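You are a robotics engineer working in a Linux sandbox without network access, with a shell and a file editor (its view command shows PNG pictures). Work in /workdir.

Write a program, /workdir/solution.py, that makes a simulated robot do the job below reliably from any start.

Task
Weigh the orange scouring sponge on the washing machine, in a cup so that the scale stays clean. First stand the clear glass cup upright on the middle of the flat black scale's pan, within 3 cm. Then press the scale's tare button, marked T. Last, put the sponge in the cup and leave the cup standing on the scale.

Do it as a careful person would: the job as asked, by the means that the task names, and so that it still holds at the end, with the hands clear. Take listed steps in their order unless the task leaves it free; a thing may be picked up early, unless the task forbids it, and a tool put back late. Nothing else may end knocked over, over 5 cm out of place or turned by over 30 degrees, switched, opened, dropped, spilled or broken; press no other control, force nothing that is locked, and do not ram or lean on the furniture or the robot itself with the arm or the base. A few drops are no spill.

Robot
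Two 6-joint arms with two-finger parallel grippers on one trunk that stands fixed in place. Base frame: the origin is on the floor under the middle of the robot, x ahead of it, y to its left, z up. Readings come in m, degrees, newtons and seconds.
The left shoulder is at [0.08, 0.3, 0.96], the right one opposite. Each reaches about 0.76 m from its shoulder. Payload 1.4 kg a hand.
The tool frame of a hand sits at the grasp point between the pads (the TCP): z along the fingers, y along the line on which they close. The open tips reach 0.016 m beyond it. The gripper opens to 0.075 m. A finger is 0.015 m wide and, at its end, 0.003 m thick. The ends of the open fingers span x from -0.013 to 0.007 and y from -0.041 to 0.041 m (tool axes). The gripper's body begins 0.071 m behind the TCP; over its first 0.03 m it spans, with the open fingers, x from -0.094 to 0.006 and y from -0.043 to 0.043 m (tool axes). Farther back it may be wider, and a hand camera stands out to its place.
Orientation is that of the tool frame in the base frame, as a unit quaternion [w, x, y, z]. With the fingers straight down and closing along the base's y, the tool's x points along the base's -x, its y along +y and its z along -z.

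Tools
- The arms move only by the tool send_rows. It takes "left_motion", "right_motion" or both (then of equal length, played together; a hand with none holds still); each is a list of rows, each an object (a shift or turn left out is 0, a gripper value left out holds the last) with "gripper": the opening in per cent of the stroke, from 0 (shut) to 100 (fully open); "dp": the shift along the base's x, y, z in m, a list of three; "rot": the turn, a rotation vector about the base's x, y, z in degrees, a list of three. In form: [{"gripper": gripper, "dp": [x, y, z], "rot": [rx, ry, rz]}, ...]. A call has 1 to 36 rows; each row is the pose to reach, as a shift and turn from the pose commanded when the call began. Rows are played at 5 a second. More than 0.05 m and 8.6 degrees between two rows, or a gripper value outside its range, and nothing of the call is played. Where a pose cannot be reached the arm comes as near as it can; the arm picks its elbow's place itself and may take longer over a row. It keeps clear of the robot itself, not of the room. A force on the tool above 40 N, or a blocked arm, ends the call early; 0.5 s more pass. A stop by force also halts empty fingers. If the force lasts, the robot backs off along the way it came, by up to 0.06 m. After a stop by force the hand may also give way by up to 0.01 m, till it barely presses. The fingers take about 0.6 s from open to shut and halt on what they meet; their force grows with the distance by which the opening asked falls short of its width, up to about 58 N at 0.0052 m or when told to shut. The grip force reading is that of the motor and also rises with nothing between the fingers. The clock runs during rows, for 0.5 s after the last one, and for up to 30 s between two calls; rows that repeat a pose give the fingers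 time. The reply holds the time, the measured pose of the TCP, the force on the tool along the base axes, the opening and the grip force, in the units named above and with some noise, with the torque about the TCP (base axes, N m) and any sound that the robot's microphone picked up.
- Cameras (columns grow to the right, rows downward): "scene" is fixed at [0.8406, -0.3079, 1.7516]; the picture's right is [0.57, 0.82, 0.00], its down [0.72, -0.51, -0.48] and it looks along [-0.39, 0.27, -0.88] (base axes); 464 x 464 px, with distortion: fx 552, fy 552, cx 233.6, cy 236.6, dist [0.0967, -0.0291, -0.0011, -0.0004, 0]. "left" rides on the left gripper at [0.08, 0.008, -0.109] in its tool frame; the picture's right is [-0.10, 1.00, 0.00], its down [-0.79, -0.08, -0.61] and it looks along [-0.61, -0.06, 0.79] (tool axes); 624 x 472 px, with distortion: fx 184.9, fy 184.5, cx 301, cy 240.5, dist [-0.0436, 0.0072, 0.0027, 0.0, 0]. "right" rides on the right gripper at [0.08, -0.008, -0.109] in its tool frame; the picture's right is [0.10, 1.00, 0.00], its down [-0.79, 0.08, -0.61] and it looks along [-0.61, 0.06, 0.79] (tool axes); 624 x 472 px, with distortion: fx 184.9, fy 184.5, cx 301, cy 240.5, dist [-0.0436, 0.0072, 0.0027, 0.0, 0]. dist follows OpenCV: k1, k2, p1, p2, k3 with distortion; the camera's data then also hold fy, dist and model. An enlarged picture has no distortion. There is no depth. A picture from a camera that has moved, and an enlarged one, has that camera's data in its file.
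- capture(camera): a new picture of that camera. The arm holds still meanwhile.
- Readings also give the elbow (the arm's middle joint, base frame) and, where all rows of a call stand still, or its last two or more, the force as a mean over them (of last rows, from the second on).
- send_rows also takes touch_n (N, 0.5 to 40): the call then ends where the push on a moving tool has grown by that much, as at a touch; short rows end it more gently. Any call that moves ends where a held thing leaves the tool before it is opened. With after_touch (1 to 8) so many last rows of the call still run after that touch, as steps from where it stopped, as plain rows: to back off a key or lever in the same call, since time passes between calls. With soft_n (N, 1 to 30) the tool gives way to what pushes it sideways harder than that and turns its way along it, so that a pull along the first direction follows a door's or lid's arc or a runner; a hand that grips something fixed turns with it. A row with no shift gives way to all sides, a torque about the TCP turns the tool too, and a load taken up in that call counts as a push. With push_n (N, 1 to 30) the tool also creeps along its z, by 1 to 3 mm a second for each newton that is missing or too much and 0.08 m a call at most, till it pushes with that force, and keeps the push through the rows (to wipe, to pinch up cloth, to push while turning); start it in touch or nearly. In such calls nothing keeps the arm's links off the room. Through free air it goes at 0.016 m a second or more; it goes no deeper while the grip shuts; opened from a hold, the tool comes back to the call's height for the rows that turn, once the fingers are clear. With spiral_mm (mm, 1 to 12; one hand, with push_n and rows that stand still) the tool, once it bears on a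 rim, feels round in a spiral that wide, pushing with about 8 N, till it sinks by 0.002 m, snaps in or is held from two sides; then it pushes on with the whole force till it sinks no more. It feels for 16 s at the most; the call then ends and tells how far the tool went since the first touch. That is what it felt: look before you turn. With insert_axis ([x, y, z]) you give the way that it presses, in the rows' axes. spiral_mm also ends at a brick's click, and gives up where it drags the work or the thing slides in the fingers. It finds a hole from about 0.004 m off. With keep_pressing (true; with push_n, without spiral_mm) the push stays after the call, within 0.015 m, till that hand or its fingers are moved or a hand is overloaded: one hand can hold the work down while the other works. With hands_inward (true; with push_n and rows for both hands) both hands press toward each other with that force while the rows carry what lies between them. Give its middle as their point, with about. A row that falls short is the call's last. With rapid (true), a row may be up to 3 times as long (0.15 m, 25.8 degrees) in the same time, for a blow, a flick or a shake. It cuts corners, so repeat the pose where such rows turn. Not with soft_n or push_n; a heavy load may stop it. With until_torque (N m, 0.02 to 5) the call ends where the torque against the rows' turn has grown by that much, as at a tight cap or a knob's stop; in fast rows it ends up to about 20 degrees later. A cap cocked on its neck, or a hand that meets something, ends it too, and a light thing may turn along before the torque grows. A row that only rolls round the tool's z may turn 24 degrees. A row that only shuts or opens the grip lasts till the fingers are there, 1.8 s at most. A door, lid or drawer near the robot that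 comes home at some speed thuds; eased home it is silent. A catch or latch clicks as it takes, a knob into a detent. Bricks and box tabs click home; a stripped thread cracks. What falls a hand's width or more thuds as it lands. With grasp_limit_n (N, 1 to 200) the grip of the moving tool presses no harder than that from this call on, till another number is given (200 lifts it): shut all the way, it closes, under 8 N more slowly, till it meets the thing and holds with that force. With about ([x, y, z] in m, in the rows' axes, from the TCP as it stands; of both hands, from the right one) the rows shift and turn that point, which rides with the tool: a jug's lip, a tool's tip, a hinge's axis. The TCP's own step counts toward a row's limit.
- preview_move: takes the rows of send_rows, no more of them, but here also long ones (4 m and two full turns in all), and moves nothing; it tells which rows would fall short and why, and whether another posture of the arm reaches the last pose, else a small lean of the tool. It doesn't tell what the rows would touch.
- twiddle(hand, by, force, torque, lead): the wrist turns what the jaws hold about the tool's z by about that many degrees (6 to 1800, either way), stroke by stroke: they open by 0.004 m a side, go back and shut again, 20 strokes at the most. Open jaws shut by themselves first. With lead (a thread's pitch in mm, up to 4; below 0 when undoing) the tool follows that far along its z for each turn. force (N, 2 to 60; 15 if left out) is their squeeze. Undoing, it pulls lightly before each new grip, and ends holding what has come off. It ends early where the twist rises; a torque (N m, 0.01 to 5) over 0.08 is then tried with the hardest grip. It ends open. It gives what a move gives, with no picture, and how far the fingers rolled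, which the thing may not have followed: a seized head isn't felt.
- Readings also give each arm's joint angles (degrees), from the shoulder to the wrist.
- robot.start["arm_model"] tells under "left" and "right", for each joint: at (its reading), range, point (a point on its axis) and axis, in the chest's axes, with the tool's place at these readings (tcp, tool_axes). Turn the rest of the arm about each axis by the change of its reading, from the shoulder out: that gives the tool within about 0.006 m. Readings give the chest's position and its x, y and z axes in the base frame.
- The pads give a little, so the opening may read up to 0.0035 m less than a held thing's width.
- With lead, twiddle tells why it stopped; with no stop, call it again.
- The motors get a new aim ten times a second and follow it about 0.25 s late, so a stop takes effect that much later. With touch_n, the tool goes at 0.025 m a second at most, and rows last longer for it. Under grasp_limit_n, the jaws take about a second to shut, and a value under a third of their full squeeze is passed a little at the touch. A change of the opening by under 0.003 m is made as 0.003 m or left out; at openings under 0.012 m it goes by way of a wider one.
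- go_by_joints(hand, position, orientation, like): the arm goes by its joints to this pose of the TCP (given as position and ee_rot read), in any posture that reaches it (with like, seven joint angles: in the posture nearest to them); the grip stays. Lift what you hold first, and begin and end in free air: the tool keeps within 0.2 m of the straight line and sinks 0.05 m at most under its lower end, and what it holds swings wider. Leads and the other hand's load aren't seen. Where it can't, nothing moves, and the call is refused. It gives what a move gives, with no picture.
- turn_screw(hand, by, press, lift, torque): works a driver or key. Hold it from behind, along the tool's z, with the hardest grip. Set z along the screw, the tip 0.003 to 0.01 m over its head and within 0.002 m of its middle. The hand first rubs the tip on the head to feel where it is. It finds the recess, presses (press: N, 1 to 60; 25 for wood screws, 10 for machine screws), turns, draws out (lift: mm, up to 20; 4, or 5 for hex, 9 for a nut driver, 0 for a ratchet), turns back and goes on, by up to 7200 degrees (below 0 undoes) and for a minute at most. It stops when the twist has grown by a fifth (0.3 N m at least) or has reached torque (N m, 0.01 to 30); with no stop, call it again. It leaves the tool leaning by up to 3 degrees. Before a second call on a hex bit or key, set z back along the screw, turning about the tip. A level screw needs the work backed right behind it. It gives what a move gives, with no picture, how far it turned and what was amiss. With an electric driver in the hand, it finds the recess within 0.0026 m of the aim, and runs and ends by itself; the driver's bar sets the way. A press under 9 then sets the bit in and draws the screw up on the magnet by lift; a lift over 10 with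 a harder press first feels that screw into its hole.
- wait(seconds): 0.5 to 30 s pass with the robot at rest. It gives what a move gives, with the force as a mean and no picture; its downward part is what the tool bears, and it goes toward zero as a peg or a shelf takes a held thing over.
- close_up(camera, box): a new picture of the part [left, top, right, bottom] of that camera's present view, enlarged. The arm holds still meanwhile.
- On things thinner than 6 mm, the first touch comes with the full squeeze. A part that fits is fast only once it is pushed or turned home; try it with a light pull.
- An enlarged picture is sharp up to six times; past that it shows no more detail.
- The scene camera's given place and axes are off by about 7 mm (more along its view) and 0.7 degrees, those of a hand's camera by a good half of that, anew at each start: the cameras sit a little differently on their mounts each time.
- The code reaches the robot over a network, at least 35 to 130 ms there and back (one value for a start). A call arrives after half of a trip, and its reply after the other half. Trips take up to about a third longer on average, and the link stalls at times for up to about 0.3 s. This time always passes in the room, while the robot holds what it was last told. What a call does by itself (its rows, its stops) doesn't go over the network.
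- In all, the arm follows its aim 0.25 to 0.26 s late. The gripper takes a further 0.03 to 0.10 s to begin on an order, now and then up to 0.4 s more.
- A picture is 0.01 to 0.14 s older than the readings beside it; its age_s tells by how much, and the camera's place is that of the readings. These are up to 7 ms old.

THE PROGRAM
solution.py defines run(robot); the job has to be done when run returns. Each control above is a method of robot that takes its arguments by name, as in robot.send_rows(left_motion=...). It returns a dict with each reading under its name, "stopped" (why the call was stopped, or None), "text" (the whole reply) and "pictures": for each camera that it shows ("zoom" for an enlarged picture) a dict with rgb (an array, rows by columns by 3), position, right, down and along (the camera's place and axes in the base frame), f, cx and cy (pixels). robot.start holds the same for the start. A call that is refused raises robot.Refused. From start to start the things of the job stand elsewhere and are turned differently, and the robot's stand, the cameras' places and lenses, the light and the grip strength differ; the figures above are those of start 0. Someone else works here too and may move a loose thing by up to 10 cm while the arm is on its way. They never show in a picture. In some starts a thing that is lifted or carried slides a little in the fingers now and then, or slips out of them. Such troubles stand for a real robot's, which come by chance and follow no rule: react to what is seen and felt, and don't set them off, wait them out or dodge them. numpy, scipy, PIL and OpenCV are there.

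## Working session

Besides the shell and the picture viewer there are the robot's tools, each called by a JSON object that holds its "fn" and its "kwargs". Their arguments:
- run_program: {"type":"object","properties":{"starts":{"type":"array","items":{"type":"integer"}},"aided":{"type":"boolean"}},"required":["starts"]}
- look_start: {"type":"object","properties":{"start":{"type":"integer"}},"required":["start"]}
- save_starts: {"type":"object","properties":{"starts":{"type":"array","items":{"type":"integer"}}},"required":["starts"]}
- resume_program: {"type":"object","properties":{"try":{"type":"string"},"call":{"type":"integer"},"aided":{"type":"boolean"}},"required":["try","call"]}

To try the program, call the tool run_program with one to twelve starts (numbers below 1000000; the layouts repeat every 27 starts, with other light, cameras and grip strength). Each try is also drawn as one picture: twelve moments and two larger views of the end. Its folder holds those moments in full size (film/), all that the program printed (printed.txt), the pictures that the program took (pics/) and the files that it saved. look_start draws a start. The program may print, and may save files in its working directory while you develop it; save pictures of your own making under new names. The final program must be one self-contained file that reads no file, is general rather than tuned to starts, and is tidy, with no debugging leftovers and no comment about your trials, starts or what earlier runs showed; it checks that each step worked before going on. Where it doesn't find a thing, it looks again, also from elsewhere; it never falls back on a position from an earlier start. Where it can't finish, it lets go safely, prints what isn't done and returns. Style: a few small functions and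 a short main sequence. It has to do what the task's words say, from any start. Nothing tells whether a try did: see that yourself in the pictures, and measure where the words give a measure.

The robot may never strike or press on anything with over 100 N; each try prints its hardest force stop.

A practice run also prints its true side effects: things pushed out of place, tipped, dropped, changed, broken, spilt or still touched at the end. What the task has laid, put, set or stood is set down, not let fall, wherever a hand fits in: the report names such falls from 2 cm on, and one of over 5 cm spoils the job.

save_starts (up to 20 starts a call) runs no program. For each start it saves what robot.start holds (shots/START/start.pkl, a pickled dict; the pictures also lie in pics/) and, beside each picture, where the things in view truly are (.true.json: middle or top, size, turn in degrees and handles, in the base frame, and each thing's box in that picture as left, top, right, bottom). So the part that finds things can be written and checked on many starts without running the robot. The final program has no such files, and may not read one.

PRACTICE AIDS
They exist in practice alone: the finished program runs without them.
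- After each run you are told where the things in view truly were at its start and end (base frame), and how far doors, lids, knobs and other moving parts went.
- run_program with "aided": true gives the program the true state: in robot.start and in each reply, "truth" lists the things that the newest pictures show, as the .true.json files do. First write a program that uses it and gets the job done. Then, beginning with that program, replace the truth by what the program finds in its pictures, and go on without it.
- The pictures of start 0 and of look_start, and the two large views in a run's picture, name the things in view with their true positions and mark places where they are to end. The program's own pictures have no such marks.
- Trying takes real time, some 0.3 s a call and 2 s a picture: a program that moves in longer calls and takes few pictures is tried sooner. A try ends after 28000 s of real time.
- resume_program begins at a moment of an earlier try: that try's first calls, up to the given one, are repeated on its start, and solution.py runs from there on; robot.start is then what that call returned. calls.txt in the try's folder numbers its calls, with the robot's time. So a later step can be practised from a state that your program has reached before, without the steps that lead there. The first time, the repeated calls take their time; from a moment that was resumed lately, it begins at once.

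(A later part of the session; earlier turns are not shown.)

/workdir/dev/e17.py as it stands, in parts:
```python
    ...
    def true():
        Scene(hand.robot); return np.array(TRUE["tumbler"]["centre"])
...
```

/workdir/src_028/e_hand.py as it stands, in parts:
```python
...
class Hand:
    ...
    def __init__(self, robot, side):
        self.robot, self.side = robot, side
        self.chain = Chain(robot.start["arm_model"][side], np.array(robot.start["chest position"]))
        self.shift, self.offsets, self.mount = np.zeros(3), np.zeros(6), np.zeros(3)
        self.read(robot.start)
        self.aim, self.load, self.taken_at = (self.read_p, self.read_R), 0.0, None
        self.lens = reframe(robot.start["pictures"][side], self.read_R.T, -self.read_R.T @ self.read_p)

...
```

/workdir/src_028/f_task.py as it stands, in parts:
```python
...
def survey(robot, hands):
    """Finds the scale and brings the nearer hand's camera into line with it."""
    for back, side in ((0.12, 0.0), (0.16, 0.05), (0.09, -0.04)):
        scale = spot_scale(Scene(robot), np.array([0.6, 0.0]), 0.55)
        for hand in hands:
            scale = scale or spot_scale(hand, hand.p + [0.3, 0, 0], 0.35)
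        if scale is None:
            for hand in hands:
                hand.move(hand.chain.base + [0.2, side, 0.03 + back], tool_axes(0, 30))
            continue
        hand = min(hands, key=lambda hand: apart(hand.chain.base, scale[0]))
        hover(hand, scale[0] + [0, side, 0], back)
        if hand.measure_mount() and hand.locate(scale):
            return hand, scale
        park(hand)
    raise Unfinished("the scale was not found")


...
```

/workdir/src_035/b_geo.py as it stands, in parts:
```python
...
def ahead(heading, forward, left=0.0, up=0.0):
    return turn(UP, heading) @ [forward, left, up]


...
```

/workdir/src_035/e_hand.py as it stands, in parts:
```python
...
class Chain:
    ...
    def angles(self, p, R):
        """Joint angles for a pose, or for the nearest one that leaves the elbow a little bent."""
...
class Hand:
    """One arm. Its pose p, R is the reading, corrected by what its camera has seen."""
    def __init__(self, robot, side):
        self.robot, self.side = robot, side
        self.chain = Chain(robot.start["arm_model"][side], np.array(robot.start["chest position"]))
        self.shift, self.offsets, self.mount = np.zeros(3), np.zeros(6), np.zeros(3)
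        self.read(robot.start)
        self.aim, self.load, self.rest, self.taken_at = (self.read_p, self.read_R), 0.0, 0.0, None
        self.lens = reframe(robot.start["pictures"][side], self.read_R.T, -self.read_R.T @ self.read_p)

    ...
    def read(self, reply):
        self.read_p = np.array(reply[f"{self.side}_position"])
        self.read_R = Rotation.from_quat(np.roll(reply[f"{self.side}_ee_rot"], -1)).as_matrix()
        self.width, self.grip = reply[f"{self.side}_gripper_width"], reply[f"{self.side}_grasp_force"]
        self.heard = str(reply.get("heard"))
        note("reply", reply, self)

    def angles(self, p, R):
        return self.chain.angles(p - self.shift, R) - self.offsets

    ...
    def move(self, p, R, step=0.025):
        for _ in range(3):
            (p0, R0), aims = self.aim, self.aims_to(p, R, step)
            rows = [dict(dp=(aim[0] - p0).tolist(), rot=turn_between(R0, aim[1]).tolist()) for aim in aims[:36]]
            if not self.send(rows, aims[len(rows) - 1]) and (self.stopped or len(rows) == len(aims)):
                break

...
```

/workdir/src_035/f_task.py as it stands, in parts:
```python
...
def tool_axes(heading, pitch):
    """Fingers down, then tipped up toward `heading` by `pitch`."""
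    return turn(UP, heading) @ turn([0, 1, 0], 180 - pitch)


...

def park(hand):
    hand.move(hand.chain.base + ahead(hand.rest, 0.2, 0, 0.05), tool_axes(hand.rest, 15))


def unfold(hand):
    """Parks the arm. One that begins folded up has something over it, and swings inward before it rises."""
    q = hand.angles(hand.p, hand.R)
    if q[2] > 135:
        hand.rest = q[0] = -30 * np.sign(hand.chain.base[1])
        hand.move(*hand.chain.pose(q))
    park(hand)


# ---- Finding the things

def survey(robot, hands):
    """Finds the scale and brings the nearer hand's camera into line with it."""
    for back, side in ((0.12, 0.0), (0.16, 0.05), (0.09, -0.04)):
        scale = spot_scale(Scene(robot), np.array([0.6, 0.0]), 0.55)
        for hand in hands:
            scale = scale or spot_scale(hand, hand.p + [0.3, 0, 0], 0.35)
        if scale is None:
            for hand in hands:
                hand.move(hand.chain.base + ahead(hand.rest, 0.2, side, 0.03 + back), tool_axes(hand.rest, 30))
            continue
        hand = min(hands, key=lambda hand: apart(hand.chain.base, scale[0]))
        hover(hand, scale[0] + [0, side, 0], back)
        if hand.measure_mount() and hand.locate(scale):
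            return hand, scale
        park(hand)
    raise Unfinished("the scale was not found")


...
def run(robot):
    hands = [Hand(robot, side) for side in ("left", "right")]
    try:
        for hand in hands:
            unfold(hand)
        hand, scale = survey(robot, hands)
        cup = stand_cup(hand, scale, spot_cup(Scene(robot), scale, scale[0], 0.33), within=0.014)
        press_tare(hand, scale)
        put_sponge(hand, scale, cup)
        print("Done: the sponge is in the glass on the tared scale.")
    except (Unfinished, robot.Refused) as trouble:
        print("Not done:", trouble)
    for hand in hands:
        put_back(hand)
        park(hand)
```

View /workdir/runs/035_start5/film.png

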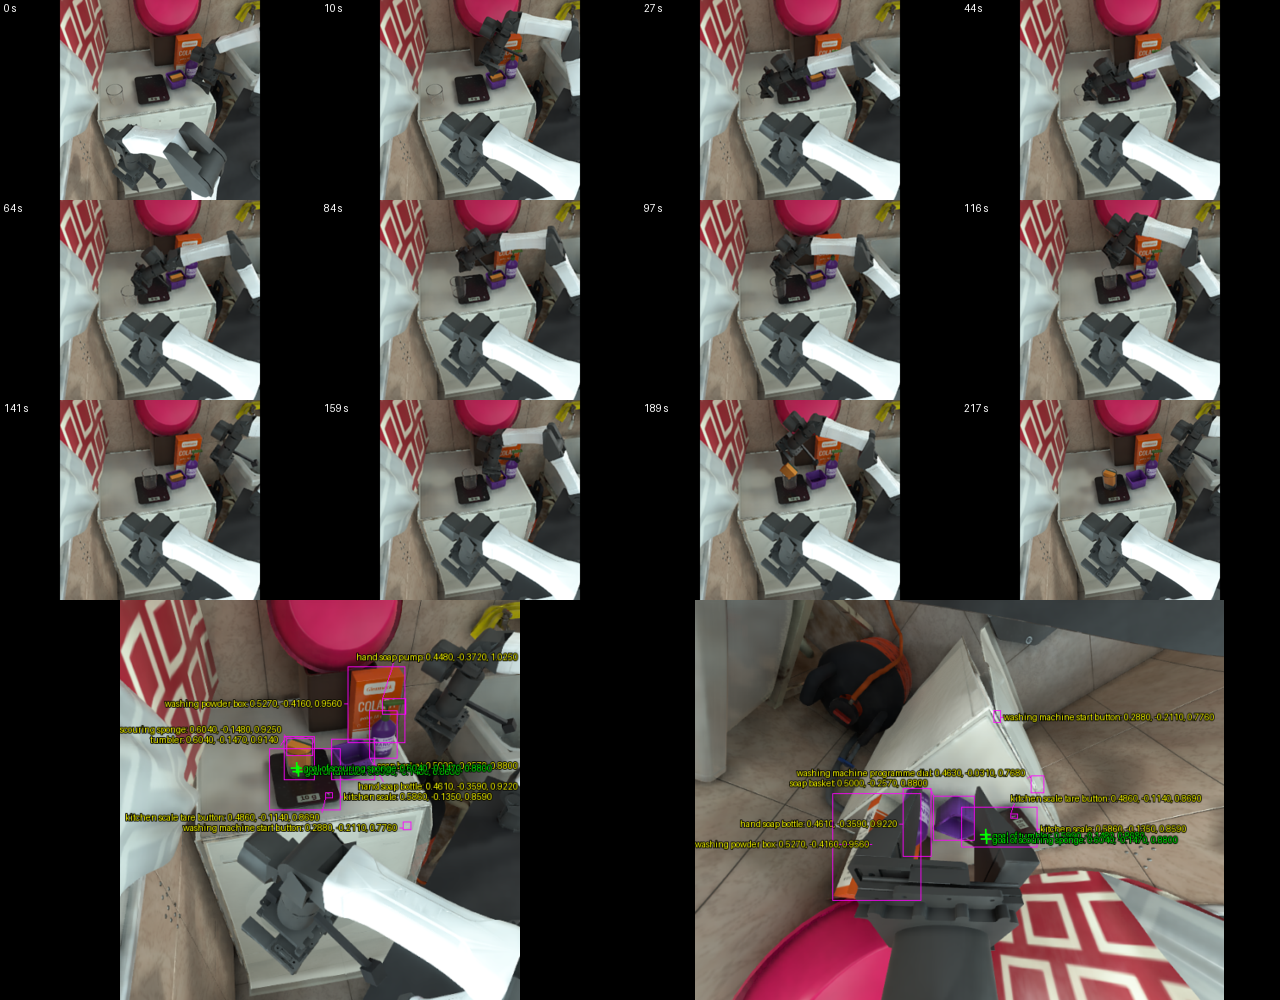

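{"fn": "run_program", "kwargs": {"starts": [6,7,8,11,12,13,16,23], "aided": true}}

```text
start 6: the program ran to its end; ended at 152 s after 103 calls; force stops 0; side effects: none; picture: runs/036_start6/film.png
truly, at the start (base frame, m): tumbler middle [0.442, 0.492, 0.896], turned -66.0 degrees; kitchen scale pan top [0.528, 0.27, 0.868], turned -90.0 degrees; kitchen scale tare button middle [0.424, 0.215, 0.869], slid to -0.0 (shut 0.0, open 0.002); scouring sponge middle [0.534, 0.123, 0.884]; tumbler top [0.442, 0.492, 0.862], turned -66.0 degrees; washing machine programme dial middle [0.349, 0.255, 0.768], turned to 0.0 degrees (shut 0.0, open 300.0); kitchen scale middle [0.51, 0.27, 0.859], turned -90.0 degrees; detergent drawer middle [0.407, 0.453, 0.767], slid to -0.0 (shut 0.0, open 0.13); soap basket middle [0.535, 0.122, 0.88], turned -78.0 degrees; washing machine start button middle [0.353, 0.005, 0.776], slid to -0.0 (shut 0.0, open 0.004); hand soap bottle middle [0.58, 0.022, 0.922], turned -90.0 degrees; hand soap pump middle [0.58, 0.004, 1.025], slid to -0.0 (shut 0.0, open 0.013); washing powder box middle [0.667, 0.028, 0.956], turned -90.0 degrees; washing machine door middle [0.346, 0.254, 0.455], turned to -0.0 degrees (shut 0.0, open 92.0)
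truly, at the end (base frame, m): tumbler middle [0.53, 0.267, 0.914], turned -89.0 degrees; kitchen scale pan top [0.528, 0.27, 0.868], turned -90.0 degrees; kitchen scale tare button middle [0.424, 0.215, 0.869], slid to -0.0 (shut 0.0, open 0.002); scouring sponge middle [0.53, 0.266, 0.921]; tumbler top [0.53, 0.267, 0.88], turned -89.0 degrees; washing machine programme dial middle [0.349, 0.255, 0.768], turned to 0.0 degrees (shut 0.0, open 300.0); kitchen scale middle [0.51, 0.27, 0.859], turned -90.0 degrees; detergent drawer middle [0.407, 0.453, 0.767], slid to -0.0 (shut 0.0, open 0.13); soap basket middle [0.535, 0.122, 0.88], turned -78.0 degrees; washing machine start button middle [0.353, 0.005, 0.776], slid to -0.0 (shut 0.0, open 0.004); hand soap bottle middle [0.58, 0.022, 0.922], turned -90.0 degrees; hand soap pump middle [0.58, 0.004, 1.025], slid to -0.0 (shut 0.0, open 0.013)
truly, parts that move: kitchen scale tare button slides from 0 (shut) to 2 (open) mm: -0 at the start, -0 to 2 on the way, -0 at the end; washing machine programme dial turns from 0 (shut) to 300 (open) degrees: 0 at the start, 0 to 0 on the way, 0 at the end; detergent drawer slides from 0 (shut) to 130 (open) mm: -0 at the start, -0 to -0 on the way, -0 at the end; washing machine start button slides from 0 (shut) to 4 (open) mm: -0 at the start, -0 to -0 on the way, -0 at the end; hand soap pump slides from 0 (shut) to 13 (open) mm: -0 at the start, -0 to -0 on the way, -0 at the end; washing machine door turns from 0 (shut) to 92 (open) degrees: -0 at the start, -0 to -0 on the way, -0 at the end
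Done: the sponge is in the glass on the tared scale.

start 7: the program ran to its end; ended at 148 s after 105 calls; force stops 0; side effects: none; picture: runs/036_start7/film.png
truly, at the start (base frame, m): tumbler middle [0.522, 0.509, 0.896], turned -66.0 degrees; kitchen scale pan top [0.528, 0.32, 0.868], turned -90.0 degrees; kitchen scale tare button middle [0.424, 0.265, 0.869], slid to -0.0 (shut 0.0, open 0.002); scouring sponge middle [0.534, 0.173, 0.884]; tumbler top [0.522, 0.509, 0.862], turned -66.0 degrees; washing machine programme dial middle [0.349, 0.305, 0.768], turned to 0.0 degrees (shut 0.0, open 300.0); kitchen scale middle [0.51, 0.32, 0.859], turned -90.0 degrees; detergent drawer middle [0.407, 0.503, 0.767], slid to -0.0 (shut 0.0, open 0.13); soap basket middle [0.535, 0.172, 0.88], turned -78.0 degrees; washing machine start button middle [0.353, 0.055, 0.776], slid to -0.0 (shut 0.0, open 0.004); hand soap bottle middle [0.58, 0.072, 0.922], turned -90.0 degrees; hand soap pump middle [0.58, 0.054, 1.025], slid to -0.0 (shut 0.0, open 0.013); washing powder box middle [0.667, 0.078, 0.956], turned -90.0 degrees; washing machine door middle [0.346, 0.304, 0.455], turned to -0.0 degrees (shut 0.0, open 92.0)
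truly, at the end (base frame, m): tumbler middle [0.531, 0.316, 0.914], turned -88.0 degrees; kitchen scale pan top [0.528, 0.32, 0.868], turned -90.0 degrees; kitchen scale tare button middle [0.424, 0.265, 0.869], slid to -0.0 (shut 0.0, open 0.002); scouring sponge middle [0.531, 0.316, 0.924]; tumbler top [0.531, 0.316, 0.88], turned -88.0 degrees; washing machine programme dial middle [0.349, 0.305, 0.768], turned to 0.0 degrees (shut 0.0, open 300.0); kitchen scale middle [0.51, 0.32, 0.859], turned -90.0 degrees; soap basket middle [0.536, 0.172, 0.88], turned -78.0 degrees; washing machine start button middle [0.353, 0.055, 0.776], slid to -0.0 (shut 0.0, open 0.004); detergent drawer middle [0.407, 0.503, 0.767], slid to -0.0 (shut 0.0, open 0.13); hand soap pump middle [0.58, 0.054, 1.025], slid to -0.0 (shut 0.0, open 0.013); hand soap bottle middle [0.58, 0.072, 0.922], turned -90.0 degrees
truly, parts that move: kitchen scale tare button slides from 0 (shut) to 2 (open) mm: -0 at the start, -0 to 2 on the way, -0 at the end; washing machine programme dial turns from 0 (shut) to 300 (open) degrees: 0 at the start, 0 to 0 on the way, 0 at the end; detergent drawer slides from 0 (shut) to 130 (open) mm: -0 at the start, -0 to -0 on the way, -0 at the end; washing machine start button slides from 0 (shut) to 4 (open) mm: -0 at the start, -0 to -0 on the way, -0 at the end; hand soap pump slides from 0 (shut) to 13 (open) mm: -0 at the start, -0 to -0 on the way, -0 at the end; washing machine door turns from 0 (shut) to 92 (open) degrees: -0 at the start, -0 to -0 on the way, -0 at the end
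Done: the sponge is in the glass on the tared scale.

start 8: the program ran to its end; ended at 148 s after 99 calls; force stops 0; side effects: none; picture: runs/036_start8/film.png
truly, at the start (base frame, m): tumbler middle [0.532, 0.481, 0.896], turned 93.0 degrees; kitchen scale pan top [0.528, 0.32, 0.868], turned -90.0 degrees; kitchen scale tare button middle [0.424, 0.265, 0.869], slid to -0.0 (shut 0.0, open 0.002); scouring sponge middle [0.534, 0.173, 0.884]; washing machine programme dial middle [0.349, 0.305, 0.768], turned to 0.0 degrees (shut 0.0, open 300.0); kitchen scale middle [0.51, 0.32, 0.859], turned -90.0 degrees; detergent drawer middle [0.407, 0.503, 0.767], slid to -0.0 (shut 0.0, open 0.13); soap basket middle [0.535, 0.172, 0.88], turned -78.0 degrees; washing machine start button middle [0.353, 0.055, 0.776], slid to -0.0 (shut 0.0, open 0.004); hand soap bottle middle [0.58, 0.072, 0.922], turned -90.0 degrees; hand soap pump middle [0.58, 0.054, 1.025], slid to -0.0 (shut 0.0, open 0.013); washing powder box middle [0.667, 0.078, 0.956], turned -90.0 degrees; washing machine door middle [0.346, 0.304, 0.455], turned to -0.0 degrees (shut 0.0, open 92.0)
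truly, at the end (base frame, m): tumbler middle [0.529, 0.318, 0.914], turned 74.0 degrees; kitchen scale pan top [0.528, 0.32, 0.868], turned -90.0 degrees; kitchen scale tare button middle [0.424, 0.265, 0.869], slid to -0.0 (shut 0.0, open 0.002); scouring sponge middle [0.528, 0.317, 0.923]; tumbler top [0.529, 0.318, 0.88], turned 74.0 degrees; washing machine programme dial middle [0.349, 0.305, 0.768], turned to 0.0 degrees (shut 0.0, open 300.0); kitchen scale middle [0.51, 0.32, 0.859], turned -90.0 degrees; soap basket middle [0.535, 0.172, 0.88], turned -78.0 degrees; washing machine start button middle [0.353, 0.055, 0.776], slid to -0.0 (shut 0.0, open 0.004); detergent drawer middle [0.407, 0.503, 0.767], slid to -0.0 (shut 0.0, open 0.13); hand soap pump middle [0.58, 0.054, 1.025], slid to -0.0 (shut 0.0, open 0.013); hand soap bottle middle [0.58, 0.072, 0.922], turned -90.0 degrees
truly, parts that move: kitchen scale tare button slides from 0 (shut) to 2 (open) mm: -0 at the start, -0 to 2 on the way, -0 at the end; washing machine programme dial turns from 0 (shut) to 300 (open) degrees: 0 at the start, 0 to 0 on the way, 0 at the end; detergent drawer slides from 0 (shut) to 130 (open) mm: -0 at the start, -0 to -0 on the way, -0 at the end; washing machine start button slides from 0 (shut) to 4 (open) mm: -0 at the start, -0 to -0 on the way, -0 at the end; hand soap pump slides from 0 (shut) to 13 (open) mm: -0 at the start, -0 to -0 on the way, -0 at the end; washing machine door turns from 0 (shut) to 92 (open) degrees: -0 at the start, -0 to -0 on the way, -0 at the end
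Done: the sponge is in the glass on the tared scale.

start 11: the program ran to its end; ended at 142 s after 95 calls; force stops 0; side effects: none; picture: runs/036_start11/film.png
truly, at the start (base frame, m): tumbler middle [0.513, 0.536, 0.896], turned -173.0 degrees; kitchen scale pan top [0.528, 0.32, 0.868], turned -90.0 degrees; kitchen scale tare button middle [0.424, 0.265, 0.869], slid to -0.0 (shut 0.0, open 0.002); scouring sponge middle [0.534, 0.173, 0.884]; tumbler top [0.513, 0.536, 0.862], turned -173.0 degrees; washing machine programme dial middle [0.349, 0.305, 0.768], turned to 0.0 degrees (shut 0.0, open 300.0); kitchen scale middle [0.51, 0.32, 0.859], turned -90.0 degrees; detergent drawer middle [0.407, 0.503, 0.767], slid to -0.0 (shut 0.0, open 0.13); soap basket middle [0.535, 0.172, 0.88], turned -78.0 degrees; washing machine start button middle [0.353, 0.055, 0.776], slid to -0.0 (shut 0.0, open 0.004); hand soap bottle middle [0.58, 0.072, 0.922], turned -90.0 degrees; hand soap pump middle [0.58, 0.054, 1.025], slid to -0.0 (shut 0.0, open 0.013); washing powder box middle [0.667, 0.078, 0.956], turned -90.0 degrees; washing machine door middle [0.346, 0.304, 0.455], turned to -0.0 degrees (shut 0.0, open 92.0)
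truly, at the end (base frame, m): tumbler middle [0.53, 0.317, 0.914], turned 161.0 degrees; kitchen scale pan top [0.528, 0.32, 0.868], turned -90.0 degrees; kitchen scale tare button middle [0.424, 0.265, 0.869], slid to -0.0 (shut 0.0, open 0.002); scouring sponge middle [0.53, 0.315, 0.923]; tumbler top [0.53, 0.317, 0.88], turned 161.0 degrees; washing machine programme dial middle [0.349, 0.305, 0.768], turned to 0.0 degrees (shut 0.0, open 300.0); kitchen scale middle [0.51, 0.32, 0.859], turned -90.0 degrees; soap basket middle [0.535, 0.172, 0.88], turned -78.0 degrees; detergent drawer middle [0.407, 0.503, 0.767], slid to -0.0 (shut 0.0, open 0.13); washing machine start button middle [0.353, 0.055, 0.776], slid to -0.0 (shut 0.0, open 0.004); hand soap pump middle [0.58, 0.054, 1.025], slid to -0.0 (shut 0.0, open 0.013); hand soap bottle middle [0.58, 0.072, 0.922], turned -90.0 degrees
truly, parts that move: kitchen scale tare button slides from 0 (shut) to 2 (open) mm: -0 at the start, -0 to 1.9 on the way, -0 at the end; washing machine programme dial turns from 0 (shut) to 300 (open) degrees: 0 at the start, 0 to 0 on the way, 0 at the end; detergent drawer slides from 0 (shut) to 130 (open) mm: -0 at the start, -0 to -0 on the way, -0 at the end; washing machine start button slides from 0 (shut) to 4 (open) mm: -0 at the start, -0 to -0 on the way, -0 at the end; hand soap pump slides from 0 (shut) to 13 (open) mm: -0 at the start, -0 to -0 on the way, -0 at the end; washing machine door turns from 0 (shut) to 92 (open) degrees: -0 at the start, -0 to -0 on the way, -0 at the end
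Done: the sponge is in the glass on the tared scale.

start 12: the program ran to its end; ended at 182 s after 127 calls; force stops 0; side effects: none; picture: runs/036_start12/film.png
truly, at the start (base frame, m): tumbler middle [0.6, 0.469, 0.896], turned -13.0 degrees; kitchen scale pan top [0.528, 0.32, 0.868], turned -90.0 degrees; kitchen scale tare button middle [0.424, 0.265, 0.869], slid to -0.0 (shut 0.0, open 0.002); scouring sponge middle [0.534, 0.173, 0.884]; tumbler top [0.6, 0.469, 0.862], turned -13.0 degrees; washing machine programme dial middle [0.349, 0.305, 0.768], turned to 0.0 degrees (shut 0.0, open 300.0); kitchen scale middle [0.51, 0.32, 0.859], turned -90.0 degrees; detergent drawer middle [0.407, 0.503, 0.767], slid to -0.0 (shut 0.0, open 0.13); soap basket middle [0.535, 0.172, 0.88], turned -78.0 degrees; washing machine start button middle [0.353, 0.055, 0.776], slid to -0.0 (shut 0.0, open 0.004); hand soap bottle middle [0.58, 0.072, 0.922], turned -90.0 degrees; hand soap pump middle [0.58, 0.054, 1.025], slid to -0.0 (shut 0.0, open 0.013); washing powder box middle [0.667, 0.078, 0.956], turned -90.0 degrees; washing machine door middle [0.346, 0.304, 0.455], turned to -0.0 degrees (shut 0.0, open 92.0)
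truly, at the end (base frame, m): tumbler middle [0.536, 0.318, 0.914], turned 9.0 degrees; kitchen scale pan top [0.528, 0.32, 0.868], turned -90.0 degrees; kitchen scale tare button middle [0.424, 0.265, 0.869], slid to -0.0 (shut 0.0, open 0.002); scouring sponge middle [0.537, 0.316, 0.925]; tumbler top [0.536, 0.318, 0.88], turned 9.0 degrees; washing machine programme dial middle [0.349, 0.305, 0.768], turned to 0.0 degrees (shut 0.0, open 300.0); kitchen scale middle [0.51, 0.32, 0.859], turned -90.0 degrees; soap basket middle [0.535, 0.172, 0.88], turned -78.0 degrees; detergent drawer middle [0.407, 0.503, 0.767], slid to -0.0 (shut 0.0, open 0.13); washing machine start button middle [0.353, 0.055, 0.776], slid to -0.0 (shut 0.0, open 0.004); hand soap pump middle [0.58, 0.054, 1.025], slid to -0.0 (shut 0.0, open 0.013); hand soap bottle middle [0.58, 0.072, 0.922], turned -90.0 degrees
truly, parts that move: kitchen scale tare button slides from 0 (shut) to 2 (open) mm: -0 at the start, -0 to 2 on the way, -0 at the end; washing machine programme dial turns from 0 (shut) to 300 (open) degrees: 0 at the start, 0 to 0 on the way, 0 at the end; detergent drawer slides from 0 (shut) to 130 (open) mm: -0 at the start, -0 to -0 on the way, -0 at the end; washing machine start button slides from 0 (shut) to 4 (open) mm: -0 at the start, -0 to -0 on the way, -0 at the end; hand soap pump slides from 0 (shut) to 13 (open) mm: -0 at the start, -0 to -0 on the way, -0 at the end; washing machine door turns from 0 (shut) to 92 (open) degrees: -0 at the start, -0 to -0 on the way, -0 at the end
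Done: the sponge is in the glass on the tared scale.

start 13: the program ran to its end; ended at 147 s after 101 calls; force stops 0; side effects: none; picture: runs/036_start13/film.png
truly, at the start (base frame, m): tumbler middle [0.499, 0.45, 0.896], turned -105.0 degrees; kitchen scale pan top [0.528, 0.27, 0.868], turned -90.0 degrees; kitchen scale tare button middle [0.424, 0.215, 0.869], slid to -0.0 (shut 0.0, open 0.002); scouring sponge middle [0.534, 0.123, 0.884]; kitchen scale middle [0.51, 0.27, 0.859], turned -90.0 degrees; washing machine programme dial middle [0.349, 0.255, 0.768], turned to 0.0 degrees (shut 0.0, open 300.0); detergent drawer middle [0.407, 0.453, 0.767], slid to -0.0 (shut 0.0, open 0.13); soap basket middle [0.535, 0.122, 0.88], turned -78.0 degrees; washing machine start button middle [0.353, 0.005, 0.776], slid to -0.0 (shut 0.0, open 0.004); hand soap bottle middle [0.58, 0.022, 0.922], turned -90.0 degrees; hand soap pump middle [0.58, 0.004, 1.025], slid to -0.0 (shut 0.0, open 0.013); washing powder box middle [0.667, 0.028, 0.956], turned -90.0 degrees; washing machine door middle [0.346, 0.254, 0.455], turned to -0.0 degrees (shut 0.0, open 92.0)
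truly, at the end (base frame, m): tumbler middle [0.528, 0.268, 0.914], turned -124.0 degrees; kitchen scale pan top [0.528, 0.27, 0.868], turned -90.0 degrees; kitchen scale tare button middle [0.424, 0.215, 0.869], slid to -0.0 (shut 0.0, open 0.002); scouring sponge middle [0.528, 0.268, 0.921]; tumbler top [0.528, 0.268, 0.88], turned -124.0 degrees; washing machine programme dial middle [0.349, 0.255, 0.768], turned to 0.0 degrees (shut 0.0, open 300.0); kitchen scale middle [0.51, 0.27, 0.859], turned -90.0 degrees; detergent drawer middle [0.407, 0.453, 0.767], slid to -0.0 (shut 0.0, open 0.13); soap basket middle [0.535, 0.122, 0.88], turned -78.0 degrees; washing machine start button middle [0.353, 0.005, 0.776], slid to -0.0 (shut 0.0, open 0.004); hand soap bottle middle [0.58, 0.022, 0.922], turned -90.0 degrees; hand soap pump middle [0.58, 0.004, 1.025], slid to -0.0 (shut 0.0, open 0.013)
truly, parts that move: kitchen scale tare button slides from 0 (shut) to 2 (open) mm: -0 at the start, -0 to 2 on the way, -0 at the end; washing machine programme dial turns from 0 (shut) to 300 (open) degrees: 0 at the start, 0 to 0 on the way, 0 at the end; detergent drawer slides from 0 (shut) to 130 (open) mm: -0 at the start, -0 to -0 on the way, -0 at the end; washing machine start button slides from 0 (shut) to 4 (open) mm: -0 at the start, -0 to -0 on the way, -0 at the end; hand soap pump slides from 0 (shut) to 13 (open) mm: -0 at the start, -0 to -0 on the way, -0 at the end; washing machine door turns from 0 (shut) to 92 (open) degrees: -0 at the start, -0 to -0 on the way, -0 at the end
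Done: the sponge is in the glass on the tared scale.

start 16: the program ran to its end; ended at 138 s after 92 calls; force stops 0; side effects: none; picture: runs/036_start16/film.png
truly, at the start (base frame, m): tumbler middle [0.591, 0.476, 0.896], turned -40.0 degrees; kitchen scale pan top [0.528, 0.32, 0.868], turned -90.0 degrees; kitchen scale tare button middle [0.424, 0.265, 0.869], slid to -0.0 (shut 0.0, open 0.002); scouring sponge middle [0.534, 0.173, 0.884]; tumbler top [0.591, 0.476, 0.862], turned -40.0 degrees; kitchen scale middle [0.51, 0.32, 0.859], turned -90.0 degrees; washing machine programme dial middle [0.349, 0.305, 0.768], turned to 0.0 degrees (shut 0.0, open 300.0); soap basket middle [0.535, 0.172, 0.88], turned -78.0 degrees; detergent drawer middle [0.407, 0.503, 0.767], slid to -0.0 (shut 0.0, open 0.13); washing machine start button middle [0.353, 0.055, 0.776], slid to -0.0 (shut 0.0, open 0.004); hand soap bottle middle [0.58, 0.072, 0.922], turned -90.0 degrees; hand soap pump middle [0.58, 0.054, 1.025], slid to -0.0 (shut 0.0, open 0.013); washing powder box middle [0.667, 0.078, 0.956], turned -90.0 degrees; washing machine door middle [0.346, 0.304, 0.455], turned to -0.0 degrees (shut 0.0, open 92.0); rag box middle [0.815, 0.165, 0.951], turned -90.0 degrees
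truly, at the end (base frame, m): tumbler middle [0.53, 0.317, 0.914], turned -49.0 degrees; kitchen scale pan top [0.528, 0.32, 0.868], turned -90.0 degrees; kitchen scale tare button middle [0.424, 0.265, 0.869], slid to -0.0 (shut 0.0, open 0.002); scouring sponge middle [0.529, 0.316, 0.927]; tumbler top [0.53, 0.317, 0.88], turned -49.0 degrees; washing machine programme dial middle [0.349, 0.305, 0.768], turned to 0.0 degrees (shut 0.0, open 300.0); kitchen scale middle [0.51, 0.32, 0.859], turned -90.0 degrees; soap basket middle [0.535, 0.172, 0.88], turned -78.0 degrees; detergent drawer middle [0.407, 0.503, 0.767], slid to -0.0 (shut 0.0, open 0.13); washing machine start button middle [0.353, 0.055, 0.776], slid to -0.0 (shut 0.0, open 0.004); hand soap bottle middle [0.58, 0.072, 0.922], turned -90.0 degrees; hand soap pump middle [0.58, 0.054, 1.025], slid to -0.0 (shut 0.0, open 0.013)
truly, parts that move: kitchen scale tare button slides from 0 (shut) to 2 (open) mm: -0 at the start, -0 to 2 on the way, -0 at the end; washing machine programme dial turns from 0 (shut) to 300 (open) degrees: 0 at the start, 0 to 0 on the way, 0 at the end; detergent drawer slides from 0 (shut) to 130 (open) mm: -0 at the start, -0 to -0 on the way, -0 at the end; washing machine start button slides from 0 (shut) to 4 (open) mm: -0 at the start, -0 to -0 on the way, -0 at the end; hand soap pump slides from 0 (shut) to 13 (open) mm: -0 at the start, -0 to -0 on the way, -0 at the end; washing machine door turns from 0 (shut) to 92 (open) degrees: -0 at the start, -0 to -0 on the way, -0 at the end
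Done: the sponge is in the glass on the tared scale.

start 23: the program ran to its end; ended at 163 s after 110 calls; force stops 0; side effects: none; picture: runs/036_start23/film.png
truly, at the start (base frame, m): tumbler middle [0.505, 0.481, 0.896], turned -126.0 degrees; kitchen scale pan top [0.528, 0.27, 0.868], turned -90.0 degrees; kitchen scale tare button middle [0.424, 0.215, 0.869], slid to -0.0 (shut 0.0, open 0.002); scouring sponge middle [0.534, 0.123, 0.884]; tumbler top [0.505, 0.481, 0.862], turned -126.0 degrees; washing machine programme dial middle [0.349, 0.255, 0.768], turned to 0.0 degrees (shut 0.0, open 300.0); kitchen scale middle [0.51, 0.27, 0.859], turned -90.0 degrees; detergent drawer middle [0.407, 0.453, 0.767], slid to -0.0 (shut 0.0, open 0.13); soap basket middle [0.535, 0.122, 0.88], turned -78.0 degrees; washing machine start button middle [0.353, 0.005, 0.776], slid to -0.0 (shut 0.0, open 0.004); hand soap bottle middle [0.58, 0.022, 0.922], turned -90.0 degrees; hand soap pump middle [0.58, 0.004, 1.025], slid to -0.0 (shut 0.0, open 0.013); washing powder box middle [0.667, 0.028, 0.956], turned -90.0 degrees; washing machine door middle [0.346, 0.254, 0.455], turned to -0.0 degrees (shut 0.0, open 92.0)
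truly, at the end (base frame, m): tumbler middle [0.529, 0.269, 0.914], turned -152.0 degrees; kitchen scale pan top [0.528, 0.27, 0.868], turned -90.0 degrees; kitchen scale tare button middle [0.424, 0.215, 0.869], slid to -0.0 (shut 0.0, open 0.002); scouring sponge middle [0.53, 0.267, 0.926]; tumbler top [0.529, 0.269, 0.88], turned -152.0 degrees; washing machine programme dial middle [0.349, 0.255, 0.768], turned to 0.0 degrees (shut 0.0, open 300.0); kitchen scale middle [0.51, 0.27, 0.859], turned -90.0 degrees; detergent drawer middle [0.407, 0.453, 0.767], slid to -0.0 (shut 0.0, open 0.13); soap basket middle [0.535, 0.122, 0.88], turned -78.0 degrees; washing machine start button middle [0.353, 0.005, 0.776], slid to -0.0 (shut 0.0, open 0.004); hand soap bottle middle [0.58, 0.022, 0.922], turned -90.0 degrees; hand soap pump middle [0.58, 0.004, 1.025], slid to -0.0 (shut 0.0, open 0.013)
truly, parts that move: kitchen scale tare button slides from 0 (shut) to 2 (open) mm: -0 at the start, -0 to 2 on the way, -0 at the end; washing machine programme dial turns from 0 (shut) to 300 (open) degrees: 0 at the start, 0 to 0 on the way, 0 at the end; detergent drawer slides from 0 (shut) to 130 (open) mm: -0 at the start, -0 to -0 on the way, -0 at the end; washing machine start button slides from 0 (shut) to 4 (open) mm: -0 at the start, -0 to -0 on the way, -0 at the end; hand soap pump slides from 0 (shut) to 13 (open) mm: -0 at the start, -0 to -0 on the way, -0 at the end; washing machine door turns from 0 (shut) to 92 (open) degrees: -0 at the start, -0 to -0 on the way, -0 at the end
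Done: the sponge is in the glass on the tared scale.
```

```bash
cd /workdir && python3 dev/sum.py 036
```

```text
start6 cups c.26 c.24 c.1 cups rim25w5 carry [click] press fill0.0/0.0 sgrip i(1,-2,12) fill0.29/0.15 t(3,-2,13) t(16,-5,36) t(-2,0,33) t(-2,0,-14) fill0.34/0.0
start7 cups c.35 c.28 c.23 c.22 c.22 c.21 cups c.36 rim25w5 carry [click] press fill0.0/0.0 sS0.61/0.97 sgrip i(1,3,12) fill0.29/0.16 t(3,0,12) t(16,-3,32) t(0,-1,26) t(-1,-2,-18) fill0.36/0.0
start8 cups rim25w5 carry [click] press fill0.0/0.0 sgrip i(1,0,11) fill0.3/0.14 c.46 c.45 t(3,-1,13) t(18,-3,38) t(-1,-2,31) t(0,-1,-13) fill0.35/0.0
start11 cups rim25w4 carry [click] press fill0.0/0.0 sgrip i(1,3,11) fill0.29/0.13 t(3,1,12) t(16,0,34) t(0,3,31) t(0,2,-16) fill0.35/0.0
start12 cups c.31 c.12 c.12 cups rim52w6 [left0] c.12 cups rim53w6 carry [click] press fill0.0/0.0 sgrip i(3,-1,11) fill0.29/0.15 t(4,-2,12) [left18] t(18,-6,39) t(1,-2,35) t(0,-3,-12) fill0.35/0.0
start13 cups rim25w5 carry [click] press fill0.0/0.0 sgrip i(3,3,10) fill0.28/0.14 t(3,1,13) t(20,-10,40) t(2,-7,40) t(2,-5,-2) fill0.4/0.0
start16 cups rim33w5 carry [click] press fill0.0/0.0 sgrip i(1,2,11) fill0.28/0.15 t(2,1,12) t(17,-3,39) t(1,1,33) t(0,1,-9) fill0.35/0.0
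start23 cups c.32 c.12 c.14 cups rim30w5 carry [click] press fill0.0/0.0 sgrip i(3,1,10) fill0.3/0.14 t(3,-1,12) t(19,-2,38) t(0,-1,31) t(-1,-1,-13) fill0.38/0.0
```

```bash
cd /workdir; ls shots/10 shots/10/pics shots/37/pics; python3 - <<'E'
import pickle,json,numpy as np
for n in (10,37,14,1):
    s=pickle.load(open(f'/workdir/shots/{n}/start.pkl','rb'))
    print(n,{k:s[k] for k in s if k in('left_position','left_ee_rot','left_joint angles','left_elbow','right_position','right_joint angles','right_elbow','chest position')})
    t=json.load(open([f for f in __import__('glob').glob(f'/workdir/shots/{n}/**/*scene*.true.json',recursive=True)][0]))
    t=t if isinstance(t,list) else t.get('things',t)
    print([(a['name'],a.get('centre',a.get('top'))) for a in t if a['name'] in('tumbler','kitchen scale pan','scouring sponge')])
E
head -20 runs/031_start10/trace.txt | cut -c1-220; head runs/029_start10/trace.txt | cut -c1-220
```

```text
shots/10:
pics
start.pkl

shots/10/pics:
000_left.json
000_left.png
000_left.true.json
000_right.json
000_right.png
000_right.true.json
000_scene.json
000_scene.png
000_scene.true.json

shots/37/pics:
000_left.json
000_left.png
000_left.true.json
000_right.json
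000_right.png
000_right.true.json
000_scene.json
000_scene.png
000_scene.true.json
10 {'left_position': [0.3099, 0.2988, 0.8883], 'left_ee_rot': [0.483, 0.003, 0.875, -0.001], 'left_joint angles': [0.3, -43.8, 0.0, 170.2, -4.3, 90.0, 0.0], 'left_elbow': [-0.1031, 0.3011, 1.151], 'right_position': [0.3938, -0.3009, 0.8847], 'right_joint angles': [-0.3, 26.8, 0.0, 93.4, 60.6, 89.7, -0.2], 'right_elbow': [0.1989, -0.3008, 1.196], 'chest position': [0.0001, -0.0001, 0.96]}
[('tumbler', [0.584, 0.273, 0.896]), ('kitchen scale pan', [0.528, 0.12, 0.868]), ('scouring sponge', [0.534, -0.027, 0.884]), ('tumbler', [0.584, 0.273, 0.862])]
37 {'left_position': [0.31, 0.2988, 0.8883], 'left_ee_rot': [0.483, 0.002, 0.875, -0.001], 'left_joint angles': [0.3, -43.9, 0.0, 170.2, -4.2, 90.0, 0.0], 'left_elbow': [-0.103, 0.3009, 1.1499], 'right_position': [0.3936, -0.3028, 0.8847], 'right_joint angles': [-0.3, 26.8, 0.0, 93.4, 60.6, 90.4, -0.2], 'right_elbow': [0.199, -0.301, 1.1959], 'chest position': [-0.0, -0.0, 0.96]}
[('tumbler', [0.584, 0.273, 0.896]), ('kitchen scale pan', [0.528, 0.12, 0.868]), ('scouring sponge', [0.534, -0.027, 0.884]), ('tumbler', [0.584, 0.273, 0.862])]
14 {'left_position': [0.3988, 0.2976, 0.8854], 'left_ee_rot': [0.003, 0.003, 1.0, -0.003], 'left_joint angles': [0.2, 26.7, 0.0, 93.2, 59.8, 89.6, -0.2], 'left_elbow': [0.1991, 0.2988, 1.1961], 'right_position': [0.3983, -0.3023, 0.8847], 'right_joint angles': [-0.2, 26.7, 0.0, 93.3, 59.7, 90.3, -0.3], 'right_elbow': [0.1989, -0.3, 1.1961], 'chest position': [0.0, -0.0, 0.9599]}
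[('tumbler', [0.623, 0.391, 0.896]), ('kitchen scale pan', [0.678, 0.17, 0.868]), ('scouring sponge', [0.684, 0.023, 0.884]), ('tumbler', [0.623, 0.391, 0.862])]
1 {'left_position': [0.4002, 0.2994, 0.9], 'left_ee_rot': [0.002, 0.004, 1.0, 0.002], 'left_joint angles': [0.2, 26.4, 0.0, 90.2, 63.2, 90.2, -0.2], 'left_elbow': [0.1971, 0.299, 1.196], 'right_position': [0.3981, -0.3032, 0.8844], 'right_joint angles': [-0.3, 26.8, 0.0, 93.3, 59.7, 90.4, -0.2], 'right_elbow': [0.199, -0.3009, 1.196], 'chest position': [0.0001, 0.0001, 0.96]}
[('tumbler', [0.722, 0.351, 0.896]), ('kitchen scale pan', [0.678, 0.17, 0.868]), ('scouring sponge', [0.684, 0.023, 0.884]), ('tumbler', [0.722, 0.351, 0.862])]
0 t2.5 p 286,198,892 p-aim -24,-101,4 load 0 dq [-24.2  -2.6   0.6   0.7   0.3  -0.3] q [-24. -47. 157.  10.   0.  -0.] J [24.4, -46.5, 0.0, 170.9, -3.5, 90.3, 0.3] w 75
1 t3.7 p 282,203,885 p-aim -5,5,-7 load 0 dq [ 0.5 -0.1 -0.2  2.6  0.2  0.5] q [-24. -47. 157.  13.   0.   0.] J [23.9, -46.5, 0.0, 170.6, -0.8, 90.4, -0.2] w 75
2 t6.5 p 258,-301,1008 p-aim -135,0,123 load 0 dq [  0.1 -46.2  20.1  10.9  -0.3   0.2] q [ -0. -19. 100.  85.   0.  -0.] J [-0.1, -19.4, 0.0, 113.4, 71.5, 90.1, 0.0] w 75
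3 t8.5 p 281,206,884 p-aim -1,2,-2 load 0 dq [ 0.6  0.3 -0.3  1.  -0.4  0. ] q [-23. -46. 157.  14.   0.   0.] J [23.3, -46.2, 0.0, 170.3, 0.1, 90.1, -0.2] w 75
8 t12.3 p 284,191,868 p-aim 3,4,0 load 0 dq [ 1.6  1.2 -0.7  0.3 -0.8  0.2] q [-22. -45. 156.  14.  -1.   0.] J [21.7, -44.9, 0.0, 169.5, 0.3, 89.3, -0.4] w 75
18 t16.4 p 276,179,862 p-aim -6,3,-5 load 0 dq [ 0.   0.2 -0.5  2.7  0.2  0. ] q [-22. -45. 155.  17.  -1.   0.] J [21.6, -44.9, 0.0, 169.2, 3.0, 89.4, -0.5] w 75
21 t19.9 p 281,184,863 p-aim 5,5,2 load 0 dq [ 2.   1.5 -1.1  0.3 -0.7  0.3] q [-20. -43. 154.  17.  -1.   1.] J [19.6, -43.3, 0.0, 167.9, 3.3, 88.6, -0.8] w 75
31 t24.1 p 282,166,861 p-aim -1,4,-2 load 0 dq [ 0.9  0.4 -0.3  0.9 -0.1  0. ] q [-19. -43. 154.  18.  -1.   1.] J [18.8, -43.0, 0.0, 167.7, 4.4, 88.6, -0.7] w 75
40 t30.4 p 286,172,857 p-aim -6,3,-3 load 0 dq [ 0.  -0.2 -0.6  3.   0.2 -0. ] q [-19. -43. 153.  21.  -1.   1.] J [18.7, -43.1, 0.0, 167.1, 7.4, 88.8, -0.7] w 75
43 t33.8 p 288,175,857 p-aim 1,3,-1 load 0 dq [ 1.2  0.8 -0.6  0.6 -0.5  0.2] q [-18. -42. 153.  22.  -2.   1.] J [17.5, -42.5, 0.0, 166.6, 7.9, 88.3, -0.9] w 75
53 t38.1 p 287,164,855 p-aim -3,4,-1 load 0 dq [ 1.5  0.4 -0.9  2.2 -1.1  0.2] q [-16. -42. 152.  24.  -3.   1.] J [16.1, -41.8, 0.0, 165.6, 10.1, 87.3, -1.0] w 75
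62 t43.0 p 285,162,853 p-aim -5,3,-1 load 0 dq [ 0.1 -0.3 -0.7  2.7  0.2  0. ] q [-16. -42. 151.  27.  -3.   1.] J [15.9, -42.2, 0.0, 164.9, 12.7, 87.5, -1.1] w 75
65 t46.6 p 288,167,854 p-aim 3,5,1 load 0 dq [ 2.   1.2 -0.9  0.4 -0.8  0.5] q [-14. -41. 150.  27.  -3.   2.] J [14.0, -41.0, 0.0, 164.0, 13.2, 86.8, -1.5] w 75
75 t50.9 p 287,163,851 p-aim -3,2,-2 load 0 dq [-0.1  0.  -0.2  1.3  0.7 -0.3] q [-14. -41. 150.  28.  -3.   1.] J [13.9, -40.9, 0.0, 163.8, 14.4, 87.3, -1.3] w 75
84 t55.9 p 281,156,847 p-aim -9,4,-3 load 0 dq [ 0.3 -0.1 -0.7  3.5  0.2  0.3] q [-14. -41. 149.  32.  -2.   2.] J [13.5, -41.1, 0.0, 163.2, 17.9, 87.4, -1.6] w 75
85 t57.3 p 260,-300,1010 p-aim -1,0,0 load 0 dq [-0.1 -0.1  0.1  0.   0.   0.1] q [ -0. -20.  99.  85.   0.   0.] J [-0.1, -19.4, 0.0, 113.1, 71.5, 90.0, 0.1] w 75
0 t2.0 p 279,299,917 p-aim 19,0,-93 load 0 dq [ -0.3 -19.7  37.3 -41.2   0.    0.5] q [ -0. -39. 137.  44.   0.   0.] J [0.4, -39.2, 0.0, 150.3, 30.2, 90.3, -0.4] w 75
1 t4.8 p 258,-300,1009 p-aim -2,0,-1 load 0 dq [-0.  -0.2  0.4  0.2 -0.1  0.1] q [ -0. -20. 100.  85.  -0.   0.] J [-0.1, -19.6, 0.0, 113.4, 71.7, 90.1, 0.1] w 75
2 t6.9 p 277,295,915 p-aim -110,121,-115 load 0 dq [ 19.1 -47.4  66.8 -36.6   0.8  -0.1] q [ -2. -38. 136.  45.   1.  -0.] J [2.1, -38.2, 0.0, 149.9, 31.1, 90.9, 0.2] w 75
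5 t9.7 p 279,293,914 p-aim 19,-6,-96 load 0 dq [ -2.3 -18.1  36.9 -41.1   1.   -0.5] q [ -2. -38. 136.  44.   1.  -1.] J [2.4, -37.4, 0.0, 149.8, 30.3, 91.0, 0.5] w 75
7 t11.8 p 275,291,911 p-aim -70,69,-119 load 0 dq [ 12.  -33.9  53.5 -35.2   1.5  -1. ] q [ -3. -37. 136.  46.   1.  -1.] J [3.2, -36.9, 0.0, 149.5, 31.8, 91.5, 1.0] w 75
10 t14.8 p 277,292,912 p-aim 17,-8,-98 load 0 dq [ -3.  -17.3  36.4 -40.1   1.4  -1.1] q [ -3. -37. 136.  45.   1.  -1.] J [3.0, -36.8, 0.0, 149.4, 31.4, 91.4, 1.0] w 75
12 t16.9 p 274,291,912 p-aim -143,162,-118 load 0 dq [ 22.1 -57.   80.2 -38.5   1.9  -1.6] q [ -3. -37. 136.  46.   2.  -2.] J [3.4, -36.8, 0.0, 149.3, 32.2, 91.8, 1.6] w 75
15 t19.6 p 276,291,913 p-aim 16,-8,-97 load 0 dq [ -3.1 -17.3  36.1 -39.6   1.4  -1.3] q [ -3. -37. 135.  46.   1.  -1.] J [3.1, -36.8, 0.0, 149.2, 31.7, 91.5, 1.3] w 75
16 t20.7 p 276,291,913 p-aim 16,-9,-97 load 0 dq [ -3.  -17.3  36.2 -39.6   1.1  -1.2] q [ -3. -37. 135.  46.   1.  -1.] J [3.1, -36.8, 0.0, 149.2, 31.7, 91.2, 1.2] w 75
17 t22.1 p 258,-301,1008 p-aim -2,-1,-2 load 0 dq [-0.1  0.1  0.3  0.2 -0.1 -0. ] q [ -0. -19. 100.  85.  -0.   0.] J [-0.1, -19.4, 0.0, 113.4, 71.6, 90.1, 0.0] w 75
```

View /workdir/runs/031_start10/film.png

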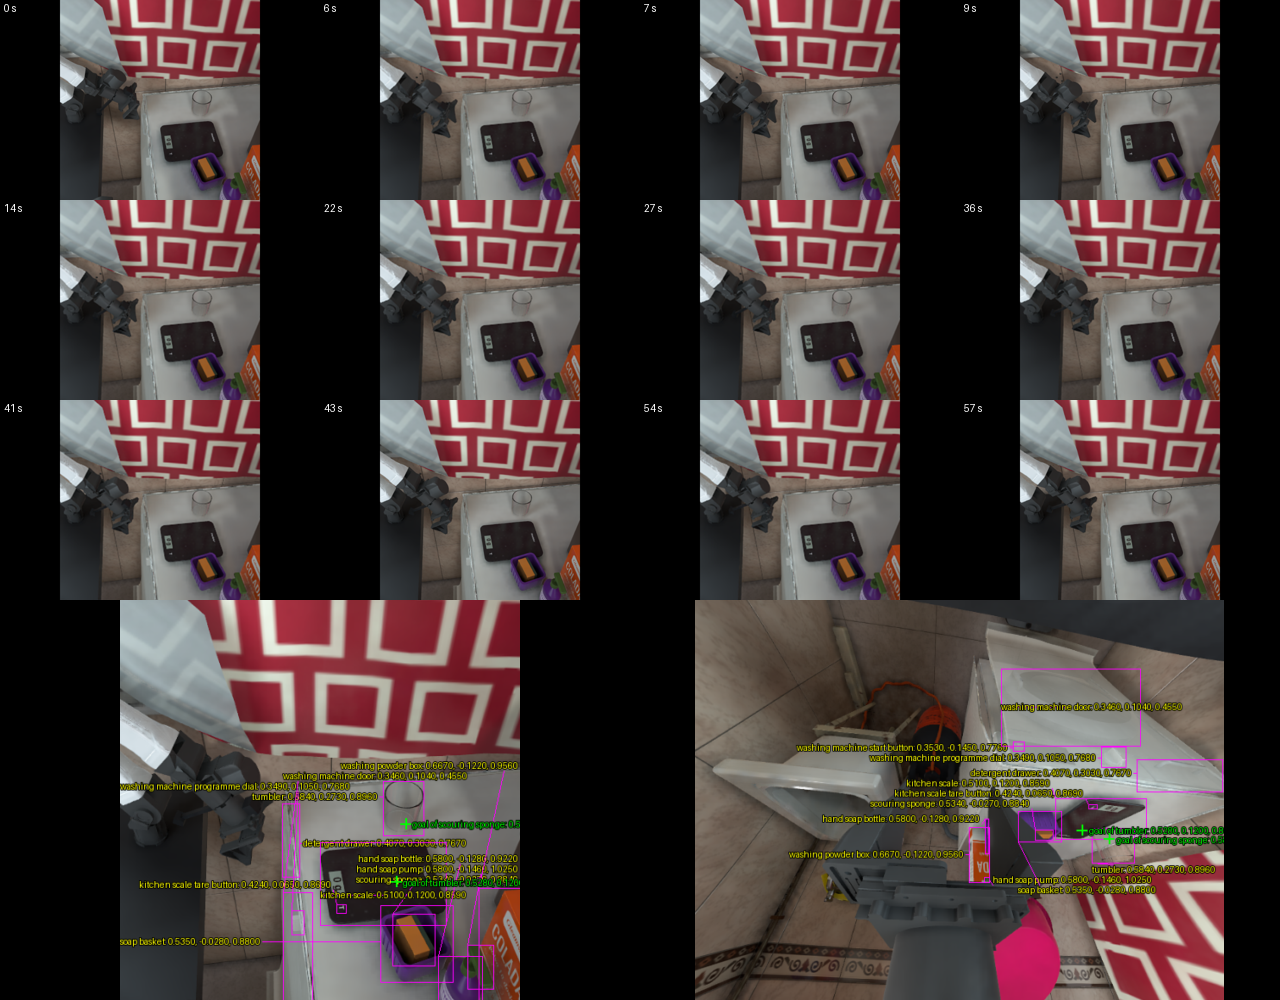

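```bash
cd /workdir && python3 - <<'E'
p='src/f_task.py'; s=open(p).read()
def rep(a,b):
    global s
    assert s.count(a)==1,(a,s.count(a)); s=s.replace(a,b)
i=s.index("def park(hand):"); j=s.index("# ---- Finding the things")
s=s[:i]+'''def park(hand):
    hand.move(hand.chain.base + [0.2, 0, 0.05], tool_axes(0, 15))


def free_hands(robot):
    """The arms that have room. One that begins folded up has something over it and is left alone."""
    hands = [Hand(robot, side) for side in ("left", "right")]
    return [hand for hand in hands if hand.angles(hand.p, hand.R)[2] < 135]


'''+s[j:]
rep("hand.move(hand.chain.base + ahead(hand.rest, 0.2, side, 0.03 + back), tool_axes(hand.rest, 30))","hand.move(hand.chain.base + [0.2, side, 0.03 + back], tool_axes(0, 30))")
rep('''    hands = [Hand(robot, side) for side in ("left", "right")]
    try:
        for hand in hands:
            unfold(hand)
''','''    hands = free_hands(robot)
    try:
        for hand in hands:
            park(hand)
''')
open(p,'w').write(s)
p='src/e_hand.py'; s=open(p).read()
rep("self.aim, self.load, self.rest, self.taken_at = (self.read_p, self.read_R), 0.0, 0.0, None","self.aim, self.load, self.taken_at = (self.read_p, self.read_R), 0.0, None")
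open(p,'w').write(s)
E
python3 - <<'E'
import pickle
for n in range(27):
    s=pickle.load(open(f'/workdir/shots/{n}/start.pkl','rb')); print(n,round(s['left_joint angles'][3]),round(s['right_joint angles'][3]),end=' | ')
E
bash mk.sh dbg
```

```text
0 118 118 | 1 90 93 | 2 118 93 | 3 118 93 | 4 118 93 | 5 118 118 | 6 118 93 | 7 118 93 | 8 118 93 | 9 118 118 | 10 170 93 | 11 118 93 | 12 118 93 | 13 92 93 | 14 93 93 | 15 93 93 | 16 93 93 | 17 118 118 | 18 118 118 | 19 93 93 | 20 118 118 | 21 93 118 | 22 118 118 | 23 118 93 | 24 118 118 | 25 118 118 | 26 118 118 | 993 solution.py
```

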